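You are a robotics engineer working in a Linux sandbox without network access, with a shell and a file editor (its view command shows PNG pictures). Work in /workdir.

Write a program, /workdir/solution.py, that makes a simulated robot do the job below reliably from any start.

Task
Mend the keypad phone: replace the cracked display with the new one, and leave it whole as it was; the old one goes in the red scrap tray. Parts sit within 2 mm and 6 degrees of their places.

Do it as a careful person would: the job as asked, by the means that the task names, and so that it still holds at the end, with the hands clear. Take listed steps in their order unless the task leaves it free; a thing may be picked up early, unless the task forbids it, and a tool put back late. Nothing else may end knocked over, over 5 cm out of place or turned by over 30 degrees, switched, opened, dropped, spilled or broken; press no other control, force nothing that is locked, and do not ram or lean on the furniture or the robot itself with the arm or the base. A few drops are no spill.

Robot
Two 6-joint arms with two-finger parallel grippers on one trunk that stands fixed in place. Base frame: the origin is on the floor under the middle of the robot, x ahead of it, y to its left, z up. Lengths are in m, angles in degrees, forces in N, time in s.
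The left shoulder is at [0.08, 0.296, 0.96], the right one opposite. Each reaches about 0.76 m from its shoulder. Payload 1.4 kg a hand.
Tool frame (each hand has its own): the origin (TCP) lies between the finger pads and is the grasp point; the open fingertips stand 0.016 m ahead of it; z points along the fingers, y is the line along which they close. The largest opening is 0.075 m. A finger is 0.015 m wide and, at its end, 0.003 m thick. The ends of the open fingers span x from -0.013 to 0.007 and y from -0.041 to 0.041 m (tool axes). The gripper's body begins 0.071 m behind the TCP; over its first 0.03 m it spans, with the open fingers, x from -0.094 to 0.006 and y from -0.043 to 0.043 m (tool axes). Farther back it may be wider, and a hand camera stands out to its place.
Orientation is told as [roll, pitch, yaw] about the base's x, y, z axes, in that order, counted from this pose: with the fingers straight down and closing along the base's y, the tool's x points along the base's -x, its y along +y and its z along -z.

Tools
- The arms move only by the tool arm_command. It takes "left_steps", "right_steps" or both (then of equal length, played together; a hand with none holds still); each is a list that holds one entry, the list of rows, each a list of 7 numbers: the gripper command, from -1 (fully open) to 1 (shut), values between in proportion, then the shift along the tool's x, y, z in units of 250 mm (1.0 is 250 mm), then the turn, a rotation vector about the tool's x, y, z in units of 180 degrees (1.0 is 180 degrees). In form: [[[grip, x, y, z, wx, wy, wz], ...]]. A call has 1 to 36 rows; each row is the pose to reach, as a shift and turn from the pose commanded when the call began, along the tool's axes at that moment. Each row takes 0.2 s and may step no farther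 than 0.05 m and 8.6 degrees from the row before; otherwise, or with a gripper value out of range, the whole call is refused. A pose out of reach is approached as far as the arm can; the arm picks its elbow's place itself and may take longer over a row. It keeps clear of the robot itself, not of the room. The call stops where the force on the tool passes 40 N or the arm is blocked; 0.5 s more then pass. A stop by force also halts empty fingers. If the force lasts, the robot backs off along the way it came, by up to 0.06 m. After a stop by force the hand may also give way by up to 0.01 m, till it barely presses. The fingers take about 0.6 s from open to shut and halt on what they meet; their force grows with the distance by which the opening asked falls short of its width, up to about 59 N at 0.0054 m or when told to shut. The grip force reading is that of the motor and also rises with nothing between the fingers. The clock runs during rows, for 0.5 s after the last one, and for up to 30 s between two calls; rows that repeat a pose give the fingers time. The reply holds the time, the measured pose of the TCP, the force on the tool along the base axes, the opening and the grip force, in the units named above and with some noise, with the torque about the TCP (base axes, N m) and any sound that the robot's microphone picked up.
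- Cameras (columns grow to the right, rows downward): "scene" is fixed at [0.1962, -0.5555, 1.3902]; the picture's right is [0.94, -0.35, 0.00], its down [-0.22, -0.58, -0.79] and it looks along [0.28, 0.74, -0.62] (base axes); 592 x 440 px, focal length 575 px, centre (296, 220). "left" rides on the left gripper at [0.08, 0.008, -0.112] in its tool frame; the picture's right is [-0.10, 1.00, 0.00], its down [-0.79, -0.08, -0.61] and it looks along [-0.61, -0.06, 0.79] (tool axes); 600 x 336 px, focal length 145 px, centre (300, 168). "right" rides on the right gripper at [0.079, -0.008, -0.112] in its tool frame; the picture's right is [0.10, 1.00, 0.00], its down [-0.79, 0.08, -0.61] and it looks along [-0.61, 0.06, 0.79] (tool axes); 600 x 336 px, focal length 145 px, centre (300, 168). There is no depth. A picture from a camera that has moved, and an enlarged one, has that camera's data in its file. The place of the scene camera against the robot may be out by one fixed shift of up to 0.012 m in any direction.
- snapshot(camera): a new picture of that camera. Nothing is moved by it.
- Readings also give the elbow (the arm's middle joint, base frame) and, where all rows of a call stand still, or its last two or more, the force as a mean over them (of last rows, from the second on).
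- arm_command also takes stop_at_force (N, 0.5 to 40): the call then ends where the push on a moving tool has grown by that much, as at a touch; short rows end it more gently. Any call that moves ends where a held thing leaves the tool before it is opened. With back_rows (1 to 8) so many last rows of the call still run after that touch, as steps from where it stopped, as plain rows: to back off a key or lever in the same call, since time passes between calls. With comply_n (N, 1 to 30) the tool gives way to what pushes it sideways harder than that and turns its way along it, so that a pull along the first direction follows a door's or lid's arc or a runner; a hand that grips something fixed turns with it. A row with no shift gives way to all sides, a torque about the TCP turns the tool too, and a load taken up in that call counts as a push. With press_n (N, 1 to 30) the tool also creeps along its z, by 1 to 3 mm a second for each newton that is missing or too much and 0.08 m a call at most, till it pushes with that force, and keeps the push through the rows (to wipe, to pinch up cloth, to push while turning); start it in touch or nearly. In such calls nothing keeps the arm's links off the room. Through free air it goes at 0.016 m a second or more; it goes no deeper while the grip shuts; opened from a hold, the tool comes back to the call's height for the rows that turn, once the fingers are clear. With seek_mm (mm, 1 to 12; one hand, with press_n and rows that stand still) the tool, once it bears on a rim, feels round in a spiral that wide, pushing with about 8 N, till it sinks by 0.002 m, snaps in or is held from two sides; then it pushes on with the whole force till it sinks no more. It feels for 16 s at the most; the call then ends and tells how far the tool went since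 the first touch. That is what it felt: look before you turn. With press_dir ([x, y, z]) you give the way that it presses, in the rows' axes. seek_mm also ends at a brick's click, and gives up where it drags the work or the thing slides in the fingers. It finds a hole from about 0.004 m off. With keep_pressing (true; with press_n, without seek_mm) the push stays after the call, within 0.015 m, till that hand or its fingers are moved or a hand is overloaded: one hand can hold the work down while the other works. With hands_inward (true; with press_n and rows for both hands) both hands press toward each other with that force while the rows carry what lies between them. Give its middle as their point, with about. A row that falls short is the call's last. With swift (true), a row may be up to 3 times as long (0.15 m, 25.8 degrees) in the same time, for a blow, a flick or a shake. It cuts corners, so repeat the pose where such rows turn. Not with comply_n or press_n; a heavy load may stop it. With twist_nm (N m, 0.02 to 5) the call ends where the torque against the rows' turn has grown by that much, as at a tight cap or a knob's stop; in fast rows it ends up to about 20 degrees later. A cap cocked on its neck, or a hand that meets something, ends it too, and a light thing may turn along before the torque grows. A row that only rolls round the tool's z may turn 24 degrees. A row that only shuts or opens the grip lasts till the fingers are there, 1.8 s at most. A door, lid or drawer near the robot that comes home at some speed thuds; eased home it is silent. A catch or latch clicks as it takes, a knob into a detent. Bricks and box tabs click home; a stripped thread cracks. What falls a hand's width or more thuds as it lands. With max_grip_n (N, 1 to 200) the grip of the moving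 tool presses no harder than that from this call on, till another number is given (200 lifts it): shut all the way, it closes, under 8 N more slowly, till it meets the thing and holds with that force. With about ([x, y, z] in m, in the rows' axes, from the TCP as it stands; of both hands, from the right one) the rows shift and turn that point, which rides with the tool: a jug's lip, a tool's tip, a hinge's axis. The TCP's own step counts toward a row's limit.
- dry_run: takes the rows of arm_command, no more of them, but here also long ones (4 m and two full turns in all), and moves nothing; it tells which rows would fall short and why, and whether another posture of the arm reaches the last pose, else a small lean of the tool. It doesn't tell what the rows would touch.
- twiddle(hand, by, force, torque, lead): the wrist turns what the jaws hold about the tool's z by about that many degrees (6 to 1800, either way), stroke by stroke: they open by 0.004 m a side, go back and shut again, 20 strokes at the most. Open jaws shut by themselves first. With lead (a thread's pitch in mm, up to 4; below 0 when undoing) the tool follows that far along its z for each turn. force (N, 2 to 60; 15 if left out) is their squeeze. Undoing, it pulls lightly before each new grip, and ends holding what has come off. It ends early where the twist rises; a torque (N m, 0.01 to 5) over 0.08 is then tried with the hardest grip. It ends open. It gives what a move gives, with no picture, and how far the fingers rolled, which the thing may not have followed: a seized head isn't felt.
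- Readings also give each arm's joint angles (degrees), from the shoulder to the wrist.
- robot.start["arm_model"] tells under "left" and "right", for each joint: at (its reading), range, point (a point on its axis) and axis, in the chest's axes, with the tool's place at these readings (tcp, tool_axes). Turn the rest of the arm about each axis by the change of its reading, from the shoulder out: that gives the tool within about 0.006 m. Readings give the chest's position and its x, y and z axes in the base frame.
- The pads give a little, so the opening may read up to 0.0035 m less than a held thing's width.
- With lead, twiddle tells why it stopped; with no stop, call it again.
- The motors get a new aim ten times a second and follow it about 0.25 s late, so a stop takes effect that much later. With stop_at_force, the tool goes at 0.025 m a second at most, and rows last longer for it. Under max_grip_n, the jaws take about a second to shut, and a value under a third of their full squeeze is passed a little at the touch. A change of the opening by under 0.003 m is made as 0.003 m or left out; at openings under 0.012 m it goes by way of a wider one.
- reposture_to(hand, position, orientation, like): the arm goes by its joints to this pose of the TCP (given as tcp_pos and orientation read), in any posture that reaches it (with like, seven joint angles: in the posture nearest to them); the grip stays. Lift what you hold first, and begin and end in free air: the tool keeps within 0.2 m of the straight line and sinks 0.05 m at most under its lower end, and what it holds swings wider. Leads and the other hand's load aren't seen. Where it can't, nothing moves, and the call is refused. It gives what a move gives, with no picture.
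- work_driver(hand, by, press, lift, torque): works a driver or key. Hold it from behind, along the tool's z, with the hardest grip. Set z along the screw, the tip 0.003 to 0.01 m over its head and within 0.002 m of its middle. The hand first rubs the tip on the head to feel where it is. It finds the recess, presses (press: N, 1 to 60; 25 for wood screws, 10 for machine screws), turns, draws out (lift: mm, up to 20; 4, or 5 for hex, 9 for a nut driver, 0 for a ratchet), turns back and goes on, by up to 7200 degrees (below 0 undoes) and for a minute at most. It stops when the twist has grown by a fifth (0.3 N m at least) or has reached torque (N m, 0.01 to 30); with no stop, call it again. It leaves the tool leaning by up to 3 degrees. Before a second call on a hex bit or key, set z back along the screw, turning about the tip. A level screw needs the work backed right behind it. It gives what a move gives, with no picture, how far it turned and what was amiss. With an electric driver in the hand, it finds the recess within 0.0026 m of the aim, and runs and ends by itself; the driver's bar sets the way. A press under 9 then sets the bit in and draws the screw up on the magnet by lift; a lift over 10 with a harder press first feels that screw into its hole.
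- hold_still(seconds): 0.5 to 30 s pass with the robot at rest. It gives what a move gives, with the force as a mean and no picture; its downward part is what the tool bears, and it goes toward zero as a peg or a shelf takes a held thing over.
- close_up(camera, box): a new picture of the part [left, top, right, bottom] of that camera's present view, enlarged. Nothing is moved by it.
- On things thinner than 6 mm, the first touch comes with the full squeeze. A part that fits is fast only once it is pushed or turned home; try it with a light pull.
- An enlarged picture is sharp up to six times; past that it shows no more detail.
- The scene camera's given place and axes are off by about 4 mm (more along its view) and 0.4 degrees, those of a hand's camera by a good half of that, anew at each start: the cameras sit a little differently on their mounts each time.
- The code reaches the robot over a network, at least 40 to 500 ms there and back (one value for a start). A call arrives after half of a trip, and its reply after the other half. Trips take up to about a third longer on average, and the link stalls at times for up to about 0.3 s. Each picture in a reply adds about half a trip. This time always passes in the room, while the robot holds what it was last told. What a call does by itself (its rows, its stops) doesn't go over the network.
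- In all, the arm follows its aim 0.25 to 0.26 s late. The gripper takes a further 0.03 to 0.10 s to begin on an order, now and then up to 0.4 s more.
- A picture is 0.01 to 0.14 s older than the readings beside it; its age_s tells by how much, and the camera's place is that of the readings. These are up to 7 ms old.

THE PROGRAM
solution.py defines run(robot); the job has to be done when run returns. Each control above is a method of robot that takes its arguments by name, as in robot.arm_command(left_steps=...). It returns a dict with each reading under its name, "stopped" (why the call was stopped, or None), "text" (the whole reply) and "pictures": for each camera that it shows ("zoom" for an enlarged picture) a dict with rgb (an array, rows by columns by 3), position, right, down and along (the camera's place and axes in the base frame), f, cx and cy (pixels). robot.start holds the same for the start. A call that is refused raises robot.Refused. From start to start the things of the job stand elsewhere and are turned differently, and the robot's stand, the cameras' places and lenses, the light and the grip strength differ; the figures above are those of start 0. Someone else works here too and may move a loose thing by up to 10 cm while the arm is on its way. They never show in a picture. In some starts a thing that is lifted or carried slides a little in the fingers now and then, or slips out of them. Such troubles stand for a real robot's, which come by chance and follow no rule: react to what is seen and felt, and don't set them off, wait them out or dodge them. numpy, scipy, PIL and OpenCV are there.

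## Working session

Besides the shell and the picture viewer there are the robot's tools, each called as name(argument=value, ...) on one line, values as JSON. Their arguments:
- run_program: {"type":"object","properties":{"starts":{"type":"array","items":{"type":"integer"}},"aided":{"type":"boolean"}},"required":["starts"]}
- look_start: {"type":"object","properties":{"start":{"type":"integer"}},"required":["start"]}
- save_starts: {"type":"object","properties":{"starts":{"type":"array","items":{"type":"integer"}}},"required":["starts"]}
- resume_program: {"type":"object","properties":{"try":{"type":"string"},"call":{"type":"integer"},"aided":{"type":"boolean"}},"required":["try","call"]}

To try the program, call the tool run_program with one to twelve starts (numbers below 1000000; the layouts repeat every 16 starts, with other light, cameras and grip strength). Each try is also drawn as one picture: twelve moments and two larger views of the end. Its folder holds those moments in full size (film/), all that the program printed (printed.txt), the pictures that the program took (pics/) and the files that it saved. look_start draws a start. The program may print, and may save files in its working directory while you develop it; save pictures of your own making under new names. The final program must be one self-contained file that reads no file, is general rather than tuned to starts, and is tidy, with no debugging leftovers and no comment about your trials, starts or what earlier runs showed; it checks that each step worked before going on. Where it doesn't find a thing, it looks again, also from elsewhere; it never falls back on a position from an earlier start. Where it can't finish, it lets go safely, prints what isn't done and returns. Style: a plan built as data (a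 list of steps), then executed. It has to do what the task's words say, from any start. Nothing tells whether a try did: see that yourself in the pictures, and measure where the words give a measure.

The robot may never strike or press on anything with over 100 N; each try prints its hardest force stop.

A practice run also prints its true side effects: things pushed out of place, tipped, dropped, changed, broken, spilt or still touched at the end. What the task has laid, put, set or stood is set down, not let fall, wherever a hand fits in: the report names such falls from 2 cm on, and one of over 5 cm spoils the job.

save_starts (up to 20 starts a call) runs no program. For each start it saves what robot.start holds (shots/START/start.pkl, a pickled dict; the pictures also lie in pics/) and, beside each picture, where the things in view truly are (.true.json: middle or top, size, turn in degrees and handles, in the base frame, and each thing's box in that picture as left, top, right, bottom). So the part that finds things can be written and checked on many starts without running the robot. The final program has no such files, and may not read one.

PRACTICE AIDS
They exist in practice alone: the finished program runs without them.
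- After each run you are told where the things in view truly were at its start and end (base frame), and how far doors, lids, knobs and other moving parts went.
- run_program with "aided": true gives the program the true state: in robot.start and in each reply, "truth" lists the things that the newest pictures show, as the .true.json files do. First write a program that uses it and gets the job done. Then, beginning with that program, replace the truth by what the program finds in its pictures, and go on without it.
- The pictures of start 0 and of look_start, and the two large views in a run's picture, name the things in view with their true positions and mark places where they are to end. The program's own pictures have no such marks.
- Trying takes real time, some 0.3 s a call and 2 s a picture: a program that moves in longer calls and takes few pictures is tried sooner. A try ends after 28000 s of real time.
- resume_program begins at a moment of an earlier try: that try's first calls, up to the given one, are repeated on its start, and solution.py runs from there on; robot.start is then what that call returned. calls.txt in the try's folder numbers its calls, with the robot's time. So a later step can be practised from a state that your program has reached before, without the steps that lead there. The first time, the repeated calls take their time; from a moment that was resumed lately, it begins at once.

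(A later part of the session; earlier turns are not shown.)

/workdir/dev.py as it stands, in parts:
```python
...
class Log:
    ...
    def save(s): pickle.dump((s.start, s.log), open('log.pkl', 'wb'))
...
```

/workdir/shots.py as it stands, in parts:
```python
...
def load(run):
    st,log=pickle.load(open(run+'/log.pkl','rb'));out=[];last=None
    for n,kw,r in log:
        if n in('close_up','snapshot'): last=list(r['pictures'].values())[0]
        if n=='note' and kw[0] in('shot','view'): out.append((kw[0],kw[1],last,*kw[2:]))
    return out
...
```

run_program(starts=[16,17,20,21,24,25,27,28,29,31], aided=true)

```text
start 16: the program ran to its end; ended at 14 s after 10 calls; force stops 0; side effects: none; picture: runs/024_start16/film.png
truly, at the start (base frame, m): new display middle [0.478, 0.289, 0.755], turned -99.0 degrees; keypad middle [0.5, 0.11, 0.775], turned -90.0 degrees; keypad phone body middle [0.5, 0.135, 0.766], turned -90.0 degrees; steel retainer middle [0.5, 0.154, 0.772], turned -90.0 degrees; blue front cover middle [0.5, 0.135, 0.774], turned -90.0 degrees; yellow guard middle [0.5, 0.188, 0.773], turned -90.0 degrees; yellow guard middle [0.5, 0.082, 0.773], turned -90.0 degrees; cracked display middle [0.5, 0.159, 0.771], turned -90.0 degrees; red scrap tray inside top [0.52, -0.165, 0.744], turned -90.0 degrees; display rest board middle [0.478, 0.289, 0.746], turned -103.0 degrees; red scrap tray middle [0.52, -0.165, 0.751], turned -90.0 degrees
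truly, at the end (base frame, m): new display middle [0.478, 0.289, 0.755], turned -99.0 degrees; keypad middle [0.5, 0.11, 0.775], turned -90.0 degrees; keypad phone body middle [0.5, 0.135, 0.766], turned -90.0 degrees; blue front cover middle [0.5, 0.135, 0.774], turned -90.0 degrees; yellow guard middle [0.5, 0.188, 0.773], turned -90.0 degrees; yellow guard middle [0.5, 0.082, 0.773], turned -90.0 degrees; cracked display middle [0.5, 0.159, 0.771], turned -90.0 degrees; red scrap tray inside top [0.52, -0.165, 0.744], turned -90.0 degrees; display rest board middle [0.478, 0.289, 0.746], turned -103.0 degrees; red scrap tray middle [0.52, -0.165, 0.751], turned -90.0 degrees; aluminium plunger middle [0.396, -0.491, 0.781], turned -90.0 degrees; aluminium plunger middle [0.452, -0.491, 0.781], turned -90.0 degrees; green cartridge middle [0.508, -0.491, 0.789], turned -90.0 degrees; aluminium plunger middle [0.396, -0.543, 0.781], turned -90.0 degrees; blue cartridge middle [0.564, -0.491, 0.789], turned -90.0 degrees; cartridge board middle [0.48, -0.515, 0.749], turned -90.0 degrees
 -0.6   0.2   1.0   0.0   0.7  -0.3
  6.9  -2.9  -0.5  -0.1  -1.0   0.3
 -1.9  -0.3  -2.1  -0.0   1.0   0.2

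start 17: the program ran to its end; ended at 13 s after 10 calls; force stops 0; side effects: none; picture: runs/024_start17/film.png
truly, at the start (base frame, m): new display middle [0.291, 0.145, 0.755], turned -80.0 degrees; keypad middle [0.4, 0.06, 0.775], turned -90.0 degrees; keypad phone body middle [0.4, 0.085, 0.766], turned -90.0 degrees; steel retainer middle [0.4, 0.105, 0.772], turned -90.0 degrees; blue front cover middle [0.4, 0.085, 0.774], turned -90.0 degrees; yellow guard middle [0.4, 0.138, 0.773], turned -90.0 degrees; yellow guard middle [0.4, 0.032, 0.773], turned -90.0 degrees; cracked display middle [0.4, 0.109, 0.771], turned -90.0 degrees; red scrap tray inside top [0.42, -0.215, 0.744], turned -90.0 degrees; red scrap tray middle [0.42, -0.215, 0.751], turned -90.0 degrees; display rest board middle [0.291, 0.145, 0.746], turned -84.0 degrees; phone repair leaflet middle [0.58, 0.083, 0.873], turned -94.0 degrees
truly, at the end (base frame, m): new display middle [0.291, 0.145, 0.755], turned -80.0 degrees; keypad middle [0.4, 0.06, 0.775], turned -90.0 degrees; keypad phone body middle [0.4, 0.085, 0.766], turned -90.0 degrees; steel retainer middle [0.4, 0.105, 0.772], turned -90.0 degrees; blue front cover middle [0.4, 0.085, 0.774], turned -90.0 degrees; yellow guard middle [0.4, 0.138, 0.773], turned -90.0 degrees; yellow guard middle [0.4, 0.032, 0.773], turned -90.0 degrees; cracked display middle [0.4, 0.109, 0.771], turned -90.0 degrees; red scrap tray inside top [0.42, -0.215, 0.744], turned -90.0 degrees; red scrap tray middle [0.42, -0.215, 0.751], turned -90.0 degrees; display rest board middle [0.291, 0.145, 0.746], turned -84.0 degrees; phone repair leaflet middle [0.58, 0.083, 0.873], turned -94.0 degrees; green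 cartridge middle [0.408, -0.541, 0.789], turned -90.0 degrees; aluminium plunger middle [0.352, -0.541, 0.781], turned -90.0 degrees; aluminium plunger middle [0.296, -0.541, 0.781], turned -90.0 degrees; blue cartridge middle [0.464, -0.541, 0.789], turned -90.0 degrees
 -1.1  -1.0   3.2  -0.3  -0.4  -0.2
  5.7  -2.9   2.0  -0.1  -1.0   0.1
 -3.2  -1.4  -1.4  -0.2   1.0   0.1

start 20: the program ran to its end; ended at 12 s after 10 calls; force stops 0; side effects: none; picture: runs/024_start20/film.png
truly, at the start (base frame, m): new display middle [0.509, 0.215, 0.755], turned -119.0 degrees; keypad middle [0.5, 0.01, 0.775], turned -90.0 degrees; keypad phone body middle [0.5, 0.035, 0.766], turned -90.0 degrees; blue front cover middle [0.5, 0.035, 0.774], turned -90.0 degrees; yellow guard middle [0.5, 0.088, 0.773], turned -90.0 degrees; yellow guard middle [0.5, -0.018, 0.773], turned -90.0 degrees; cracked display middle [0.5, 0.059, 0.771], turned -90.0 degrees; red scrap tray inside top [0.52, -0.265, 0.744], turned -90.0 degrees; display rest board middle [0.509, 0.215, 0.746], turned -123.0 degrees; red scrap tray middle [0.52, -0.265, 0.751], turned -90.0 degrees; phone repair leaflet middle [0.688, 0.001, 0.873], turned -90.0 degrees
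truly, at the end (base frame, m): new display middle [0.509, 0.215, 0.755], turned -119.0 degrees; keypad middle [0.5, 0.01, 0.775], turned -90.0 degrees; keypad phone body middle [0.5, 0.035, 0.766], turned -90.0 degrees; blue front cover middle [0.5, 0.035, 0.774], turned -90.0 degrees; yellow guard middle [0.5, 0.088, 0.773], turned -90.0 degrees; yellow guard middle [0.5, -0.018, 0.773], turned -90.0 degrees; cracked display middle [0.5, 0.059, 0.771], turned -90.0 degrees; red scrap tray inside top [0.52, -0.265, 0.744], turned -90.0 degrees; red scrap tray middle [0.52, -0.265, 0.751], turned -90.0 degrees; display rest board middle [0.509, 0.215, 0.746], turned -123.0 degrees; aluminium plunger middle [0.396, -0.591, 0.781], turned -90.0 degrees; aluminium plunger middle [0.452, -0.591, 0.781], turned -90.0 degrees; phone repair leaflet middle [0.688, 0.001, 0.873], turned -90.0 degrees; green cartridge middle [0.508, -0.591, 0.789], turned -90.0 degrees; blue cartridge middle [0.564, -0.591, 0.789], turned -90.0 degrees; aluminium plunger middle [0.396, -0.643, 0.781], turned -90.0 degrees
 -0.1  -1.1   0.7  -0.0   0.3  -0.2
  7.0  -2.3   1.3  -0.1  -1.1   0.1
 -1.8  -2.9  -1.5   0.3   1.0  -0.1

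start 21: the program ran to its end; ended at 15 s after 10 calls; force stops 0; side effects: none; picture: runs/024_start21/film.png
truly, at the start (base frame, m): new display middle [0.389, 0.213, 0.755], turned -91.0 degrees; keypad middle [0.45, -0.04, 0.775], turned -90.0 degrees; keypad phone body middle [0.45, -0.015, 0.766], turned -90.0 degrees; blue front cover middle [0.45, -0.015, 0.774], turned -90.0 degrees; yellow guard middle [0.45, 0.038, 0.773], turned -90.0 degrees; yellow guard middle [0.45, -0.068, 0.773], turned -90.0 degrees; cracked display middle [0.45, 0.009, 0.771], turned -90.0 degrees; red scrap tray inside top [0.47, -0.315, 0.744], turned -90.0 degrees; display rest board middle [0.389, 0.213, 0.746], turned -95.0 degrees; red scrap tray middle [0.47, -0.315, 0.751], turned -90.0 degrees; phone repair leaflet middle [0.612, -0.005, 0.873], turned -92.0 degrees
truly, at the end (base frame, m): new display middle [0.389, 0.213, 0.755], turned -91.0 degrees; keypad middle [0.45, -0.04, 0.775], turned -90.0 degrees; keypad phone body middle [0.45, -0.015, 0.766], turned -90.0 degrees; blue front cover middle [0.45, -0.015, 0.774], turned -90.0 degrees; yellow guard middle [0.45, 0.038, 0.773], turned -90.0 degrees; yellow guard middle [0.45, -0.068, 0.773], turned -90.0 degrees; cracked display middle [0.45, 0.009, 0.771], turned -90.0 degrees; red scrap tray inside top [0.47, -0.315, 0.744], turned -90.0 degrees; display rest board middle [0.389, 0.213, 0.746], turned -95.0 degrees; red scrap tray middle [0.47, -0.315, 0.751], turned -90.0 degrees; phone repair leaflet middle [0.612, -0.005, 0.873], turned -92.0 degrees; aluminium plunger middle [0.346, -0.641, 0.781], turned -90.0 degrees; aluminium plunger middle [0.402, -0.641,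 0.781], turned -90.0 degrees; green cartridge middle [0.458, -0.641, 0.789], turned -90.0 degrees
 -0.2  -0.3   2.6  -0.3   0.3   0.2
  5.5  -1.5   0.2   0.1  -0.7   0.1
 -2.5   0.6  -0.6  -0.1   0.9   0.1

start 24: the program ran to its end; ended at 13 s after 10 calls; force stops 0; side effects: none; picture: runs/024_start24/film.png
truly, at the start (base frame, m): new display middle [0.344, 0.187, 0.755], turned -70.0 degrees; keypad middle [0.45, 0.06, 0.775], turned -90.0 degrees; keypad phone body middle [0.45, 0.085, 0.766], turned -90.0 degrees; blue front cover middle [0.45, 0.085, 0.774], turned -90.0 degrees; yellow guard middle [0.45, 0.138, 0.773], turned -90.0 degrees; yellow guard middle [0.45, 0.032, 0.773], turned -90.0 degrees; cracked display middle [0.45, 0.109, 0.771], turned -90.0 degrees; red scrap tray inside top [0.47, -0.215, 0.744], turned -90.0 degrees; display rest board middle [0.344, 0.187, 0.746], turned -74.0 degrees; phone repair leaflet middle [0.618, 0.11, 0.873], turned -94.0 degrees; red scrap tray middle [0.47, -0.215, 0.751], turned -90.0 degrees
truly, at the end (base frame, m): new display middle [0.344, 0.187, 0.755], turned -70.0 degrees; keypad middle [0.45, 0.06, 0.775], turned -90.0 degrees; keypad phone body middle [0.45, 0.085, 0.766], turned -90.0 degrees; blue front cover middle [0.45, 0.085, 0.774], turned -90.0 degrees; yellow guard middle [0.45, 0.138, 0.773], turned -90.0 degrees; yellow guard middle [0.45, 0.032, 0.773], turned -90.0 degrees; cracked display middle [0.45, 0.109, 0.771], turned -90.0 degrees; red scrap tray inside top [0.47, -0.215, 0.744], turned -90.0 degrees; display rest board middle [0.344, 0.187, 0.746], turned -74.0 degrees; red scrap tray middle [0.47, -0.215, 0.751], turned -90.0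 degrees; phone repair leaflet middle [0.618, 0.11, 0.873], turned -94.0 degrees; aluminium plunger middle [0.346, -0.541, 0.781], turned -90.0 degrees; aluminium plunger middle [0.402, -0.541, 0.781], turned -90.0 degrees; green cartridge middle [0.458, -0.541, 0.789], turned -90.0 degrees; blue cartridge middle [0.514, -0.541, 0.789], turned -90.0 degrees; cartridge board middle [0.43, -0.565, 0.749], turned -90.0 degrees
  0.5  -0.9   2.0  -0.3   0.2  -0.1
  6.3  -2.3   0.6  -0.3  -0.8   0.1
 -3.9  -0.9  -2.7  -0.1   1.1  -0.1

start 25: the program ran to its end; ended at 14 s after 10 calls; force stops 0; side effects: none; picture: runs/024_start25/film.png
truly, at the start (base frame, m): new display middle [0.38, 0.249, 0.755], turned -54.0 degrees; keypad middle [0.4, 0.01, 0.775], turned -90.0 degrees; keypad phone body middle [0.4, 0.035, 0.766], turned -90.0 degrees; blue front cover middle [0.4, 0.035, 0.774], turned -90.0 degrees; yellow guard middle [0.4, 0.088, 0.773], turned -90.0 degrees; yellow guard middle [0.4, -0.018, 0.773], turned -90.0 degrees; cracked display middle [0.4, 0.059, 0.771], turned -90.0 degrees; red scrap tray inside top [0.42, -0.265, 0.744], turned -90.0 degrees; display rest board middle [0.38, 0.249, 0.746], turned -58.0 degrees; red scrap tray middle [0.42, -0.265, 0.751], turned -90.0 degrees; phone repair leaflet middle [0.578, 0.036, 0.873], turned -86.0 degrees
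truly, at the end (base frame, m): new display middle [0.38, 0.249, 0.755], turned -54.0 degrees; keypad middle [0.4, 0.01, 0.775], turned -90.0 degrees; keypad phone body middle [0.4, 0.035, 0.766], turned -90.0 degrees; blue front cover middle [0.4, 0.035, 0.774], turned -90.0 degrees; yellow guard middle [0.4, 0.088, 0.773], turned -90.0 degrees; yellow guard middle [0.4, -0.018, 0.773], turned -90.0 degrees; cracked display middle [0.4, 0.059, 0.771], turned -90.0 degrees; red scrap tray inside top [0.42, -0.265, 0.744], turned -90.0 degrees; display rest board middle [0.38, 0.249, 0.746], turned -58.0 degrees; red scrap tray middle [0.42, -0.265, 0.751], turned -90.0 degrees; phone repair leaflet middle [0.578, 0.036, 0.873], turned -86.0 degrees; green cartridge middle [0.408, -0.591, 0.789], turned -90.0 degrees; aluminium plunger middle [0.352, -0.591, 0.781], turned -90.0 degrees; blue cartridge middle [0.464, -0.591, 0.789], turned -90.0 degrees; cartridge board middle [0.38, -0.615, 0.749], turned -90.0 degrees; red cartridge middle [0.408, -0.643, 0.789], turned -90.0 degrees
 -0.1  -0.5   2.5  -0.3  -0.1  -0.2
  5.7  -2.6   1.4  -0.3  -1.0   0.1
 -3.7  -0.8  -1.6   0.1   0.8   0.1

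start 27: the program ran to its end; ended at 13 s after 10 calls; force stops 0; side effects: none; picture: runs/024_start27/film.png
truly, at the start (base frame, m): new display middle [0.344, 0.187, 0.755], turned -89.0 degrees; keypad middle [0.45, 0.01, 0.775], turned -90.0 degrees; keypad phone body middle [0.45, 0.035, 0.766], turned -90.0 degrees; blue front cover middle [0.45, 0.035, 0.774], turned -90.0 degrees; yellow guard middle [0.45, 0.088, 0.773], turned -90.0 degrees; yellow guard middle [0.45, -0.018, 0.773], turned -90.0 degrees; cracked display middle [0.45, 0.059, 0.771], turned -90.0 degrees; red scrap tray inside top [0.47, -0.265, 0.744], turned -90.0 degrees; display rest board middle [0.344, 0.187, 0.746], turned -93.0 degrees; phone repair leaflet middle [0.628, 0.09, 0.873], turned -84.0 degrees; red scrap tray middle [0.47, -0.265, 0.751], turned -90.0 degrees
truly, at the end (base frame, m): new display middle [0.344, 0.187, 0.755], turned -89.0 degrees; keypad middle [0.45, 0.01, 0.775], turned -90.0 degrees; keypad phone body middle [0.45, 0.035, 0.766], turned -90.0 degrees; blue front cover middle [0.45, 0.035, 0.774], turned -90.0 degrees; yellow guard middle [0.45, 0.088, 0.773], turned -90.0 degrees; yellow guard middle [0.45, -0.018, 0.773], turned -90.0 degrees; cracked display middle [0.45, 0.059, 0.771], turned -90.0 degrees; red scrap tray inside top [0.47, -0.265, 0.744], turned -90.0 degrees; display rest board middle [0.344, 0.187, 0.746], turned -93.0 degrees; red scrap tray middle [0.47, -0.265, 0.751], turned -90.0 degrees; phone repair leaflet middle [0.628, 0.09, 0.873], turned -84.0 degrees; aluminium plunger middle [0.346, -0.591, 0.781], turned -90.0 degrees; aluminium plunger middle [0.402, -0.591, 0.781], turned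 -90.0 degrees; green cartridge middle [0.458, -0.591, 0.789], turned -90.0 degrees; blue cartridge middle [0.514, -0.591, 0.789], turned -90.0 degrees; cartridge board middle [0.43, -0.615, 0.749], turned -90.0 degrees
 -1.1  -0.2   2.3  -0.3   0.2  -0.3
  6.1  -2.4   1.5   0.2  -1.1  -0.1
 -4.1   0.3  -0.8  -0.0   1.0   0.3

start 28: the program ran to its end; ended at 13 s after 10 calls; force stops 0; side effects: none; picture: runs/024_start28/film.png
truly, at the start (base frame, m): new display middle [0.538, 0.374, 0.755], turned -86.0 degrees; keypad middle [0.55, 0.11, 0.775], turned -90.0 degrees; keypad phone body middle [0.55, 0.135, 0.766], turned -90.0 degrees; blue front cover middle [0.55, 0.135, 0.774], turned -90.0 degrees; yellow guard middle [0.55, 0.188, 0.773], turned -90.0 degrees; yellow guard middle [0.55, 0.082, 0.773], turned -90.0 degrees; cracked display middle [0.55, 0.159, 0.771], turned -90.0 degrees; red scrap tray inside top [0.57, -0.165, 0.744], turned -90.0 degrees; display rest board middle [0.538, 0.374, 0.746], turned -90.0 degrees; red scrap tray middle [0.57, -0.165, 0.751], turned -90.0 degrees; phone repair leaflet middle [0.727, 0.186, 0.873], turned -94.0 degrees
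truly, at the end (base frame, m): new display middle [0.538, 0.374, 0.755], turned -86.0 degrees; keypad middle [0.55, 0.11, 0.775], turned -90.0 degrees; keypad phone body middle [0.55, 0.135, 0.766], turned -90.0 degrees; blue front cover middle [0.55, 0.135, 0.774], turned -90.0 degrees; yellow guard middle [0.55, 0.188, 0.773], turned -90.0 degrees; yellow guard middle [0.55, 0.082, 0.773], turned -90.0 degrees; cracked display middle [0.55, 0.159, 0.771], turned -90.0 degrees; red scrap tray inside top [0.57, -0.165, 0.744], turned -90.0 degrees; red scrap tray middle [0.57, -0.165, 0.751], turned -90.0 degrees; display rest board middle [0.538, 0.374, 0.746], turned -90.0 degrees; aluminium plunger middle [0.446, -0.491, 0.781], turned -90.0 degrees; aluminium plunger middle [0.502, -0.491, 0.781], turned -90.0 degrees; green cartridge middle [0.558, -0.491, 0.789], turned -90.0 degrees; aluminium plunger middle [0.446, -0.543, 0.781], turned -90.0 degrees; aluminium plunger middle [0.502, -0.543, 0.781], turned -90.0 degrees; cartridge board middle [0.53, -0.515, 0.749], turned -90.0 degrees
 -0.9   0.7   1.8  -0.1   0.3  -0.3
  4.1  -1.8   0.2   0.0  -0.2   0.0
 -4.3  -1.0  -3.0  -0.1   1.1   0.3

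start 29: the program ran to its end; ended at 13 s after 10 calls; force stops 0; side effects: none; picture: runs/024_start29/film.png
truly, at the start (base frame, m): new display middle [0.406, 0.118, 0.755], turned -91.0 degrees; keypad middle [0.45, -0.09, 0.775], turned -90.0 degrees; keypad phone body middle [0.45, -0.065, 0.766], turned -90.0 degrees; blue front cover middle [0.45, -0.065, 0.774], turned -90.0 degrees; yellow guard middle [0.45, -0.012, 0.773], turned -90.0 degrees; yellow guard middle [0.45, -0.118, 0.773], turned -90.0 degrees; cracked display middle [0.45, -0.041, 0.771], turned -90.0 degrees; red scrap tray inside top [0.47, -0.365, 0.744], turned -90.0 degrees; display rest board middle [0.406, 0.118, 0.746], turned -95.0 degrees; red scrap tray middle [0.47, -0.365, 0.751], turned -90.0 degrees; phone repair leaflet middle [0.635, -0.049, 0.873], turned -90.0 degrees
truly, at the end (base frame, m): new display middle [0.406, 0.118, 0.755], turned -91.0 degrees; keypad middle [0.45, -0.09, 0.775], turned -90.0 degrees; keypad phone body middle [0.45, -0.065, 0.766], turned -90.0 degrees; blue front cover middle [0.45, -0.065, 0.774], turned -90.0 degrees; yellow guard middle [0.45, -0.012, 0.773], turned -90.0 degrees; yellow guard middle [0.45, -0.118, 0.773], turned -90.0 degrees; cracked display middle [0.45, -0.041, 0.771], turned -90.0 degrees; red scrap tray inside top [0.47, -0.365, 0.744], turned -90.0 degrees; display rest board middle [0.406, 0.118, 0.746], turned -95.0 degrees; red scrap tray middle [0.47, -0.365, 0.751], turned -90.0 degrees; phone repair leaflet middle [0.635, -0.049, 0.873], turned -90.0 degrees
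  0.0  -1.2   1.8  -0.4   0.0   0.3
  6.4  -3.1   1.4  -0.3  -1.0   0.2
 -2.2  -0.8  -2.3  -0.1   0.9   0.0

start 31: the program ran to its end; ended at 17 s after 10 calls; force stops 0; side effects: none; picture: runs/024_start31/film.png
truly, at the start (base frame, m): new display middle [0.344, 0.105, 0.755], turned -117.0 degrees; keypad middle [0.45, -0.04, 0.775], turned -90.0 degrees; keypad phone body middle [0.45, -0.015, 0.766], turned -90.0 degrees; blue front cover middle [0.45, -0.015, 0.774], turned -90.0 degrees; yellow guard middle [0.45, 0.038, 0.773], turned -90.0 degrees; yellow guard middle [0.45, -0.068, 0.773], turned -90.0 degrees; cracked display middle [0.45, 0.009, 0.771], turned -90.0 degrees; red scrap tray inside top [0.47, -0.315, 0.744], turned -90.0 degrees; display rest board middle [0.344, 0.105, 0.746], turned -121.0 degrees; red scrap tray middle [0.47, -0.315, 0.751], turned -90.0 degrees; phone repair leaflet middle [0.635, -0.012, 0.873], turned -87.0 degrees
truly, at the end (base frame, m): new display middle [0.344, 0.105, 0.755], turned -117.0 degrees; keypad middle [0.45, -0.04, 0.775], turned -90.0 degrees; keypad phone body middle [0.45, -0.015, 0.766], turned -90.0 degrees; blue front cover middle [0.45, -0.015, 0.774], turned -90.0 degrees; yellow guard middle [0.45, 0.038, 0.773], turned -90.0 degrees; yellow guard middle [0.45, -0.068, 0.773], turned -90.0 degrees; cracked display middle [0.45, 0.009, 0.771], turned -90.0 degrees; red scrap tray inside top [0.47, -0.315, 0.744], turned -90.0 degrees; display rest board middle [0.344, 0.105, 0.746], turned -121.0 degrees; red scrap tray middle [0.47, -0.315, 0.751], turned -90.0 degrees; phone repair leaflet middle [0.635, -0.012, 0.873], turned -87.0 degrees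; aluminium plunger middle [0.402, -0.641, 0.781], turned -90.0 degrees; green cartridge middle [0.458, -0.641, 0.789], turned -90.0 degrees
 -1.6  -0.6   3.4  -0.4   0.4  -0.2
  6.5  -2.4   0.8  -0.2  -1.1   0.2
 -4.2  -0.1  -1.6  -0.1   0.9   0.2
```

```bash
cd /workdir && python3 - <<'E'
import pickle,numpy as np
st,log=pickle.load(open('/workdir/runs/023_start2/log.pkl','rb'))
k=0
for n,kw,r in log:
    if n=='note': continue
    k+=1
    if k in(42,62,82):
        print(k,[x for x in r if not x.startswith(('left_','right_'))]);print([l for l in r['text'].split('\n') if not l.startswith(('left_','right_','chest','clock'))])
E
```

```text
42 ['stopped', 'text', 'clock', "left joints allow a turn about the tool's z of", 'the left tool went since the first touch', 'chest position', 'chest axes', 'heard', 'stopped in row 3 (left hand)', 'truth', 'pictures']
["left joints allow a turn about the tool's z of: [50.0, -180.0]", 'the left tool went since the first touch: [-0.0002, 0.0005, -0.001]', 'heard: snap', 'stopped in row 3 (left hand): it sank and bears again, or is held from two sides; the commanded pose is now the measured one']
62 ['stopped', 'text', 'clock', "left joints allow a turn about the tool's z of", 'the left tool went since the first touch', 'chest position', 'chest axes', 'truth', 'pictures']
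["left joints allow a turn about the tool's z of: [50.0, -180.0]", 'the left tool went since the first touch: [0.0002, 0.0, -0.0009]']
82 ['stopped', 'text', 'clock', "left joints allow a turn about the tool's z of", 'chest position', 'chest axes', 'truth', 'pictures']
["left joints allow a turn about the tool's z of: [50.0, -180.0]"]
```

```bash
cd /workdir && cat > lg.py <<'E'
import pickle,sys,glob,numpy as np,cv2
from PIL import Image
np.set_printoptions(suppress=True,linewidth=200,precision=2)
def load(run): return pickle.load(open(glob.glob('runs/'+run)[0]+'/log.pkl','rb'))
def notes(run,kind):
    st,log=load(run);out=[];last=None;k=0
    for n,kw,r in log:
        k+=n!='note'
        if n in('close_up','snapshot'): last=list(r['pictures'].values())[0]
        if n=='note' and kw[0]==kind: out.append((k,last,*kw[1:]))
    return out
def sheet(ims,f='m.png',cols=3,s=1):
    ims=[cv2.resize(i,None,fx=s,fy=s,interpolation=cv2.INTER_AREA if s<1 else cv2.INTER_CUBIC) for i in ims]
    while len(ims)%cols: ims.append(ims[0]*0)
    Image.fromarray(np.vstack([np.hstack(ims[i:i+cols]) for i in range(0,len(ims),cols)])).save(f)
if __name__=='__main__':
    st,log=load(sys.argv[1]);a,b=int(sys.argv[2]),int(sys.argv[3]);i=0
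    for n,kw,r in log:
        if n=='note': continue
        i+=1
        if a<=i<=b and 'clock' in r:
            s='left' if 'left_steps' in kw or kw.get('hand')=='left' else 'right'
            print(i,n[:4],s[0],len(kw.get(s+'_steps',[[]])[0]),*[f'{k}={v}' for k,v in kw.items() if k.endswith(('_n','mm','force'))],'|',r[s+'_tcp_pos'],r[s+'_orientation'],r[s+'_force'],r[s+'_grip_width'],r.get('heard',''),(r['stopped'] or '')[:80])
E
python3 - <<'E'
from lg import *
ims=[]
for s in (16,17,24,28):
    N=notes(f'024_start{s}','shot');ims+=[N[0][1]['rgb'],N[1][1]['rgb'],N[4][1]['rgb']]
sheet(ims,s=.9)
E
```

```text
(no output)
```

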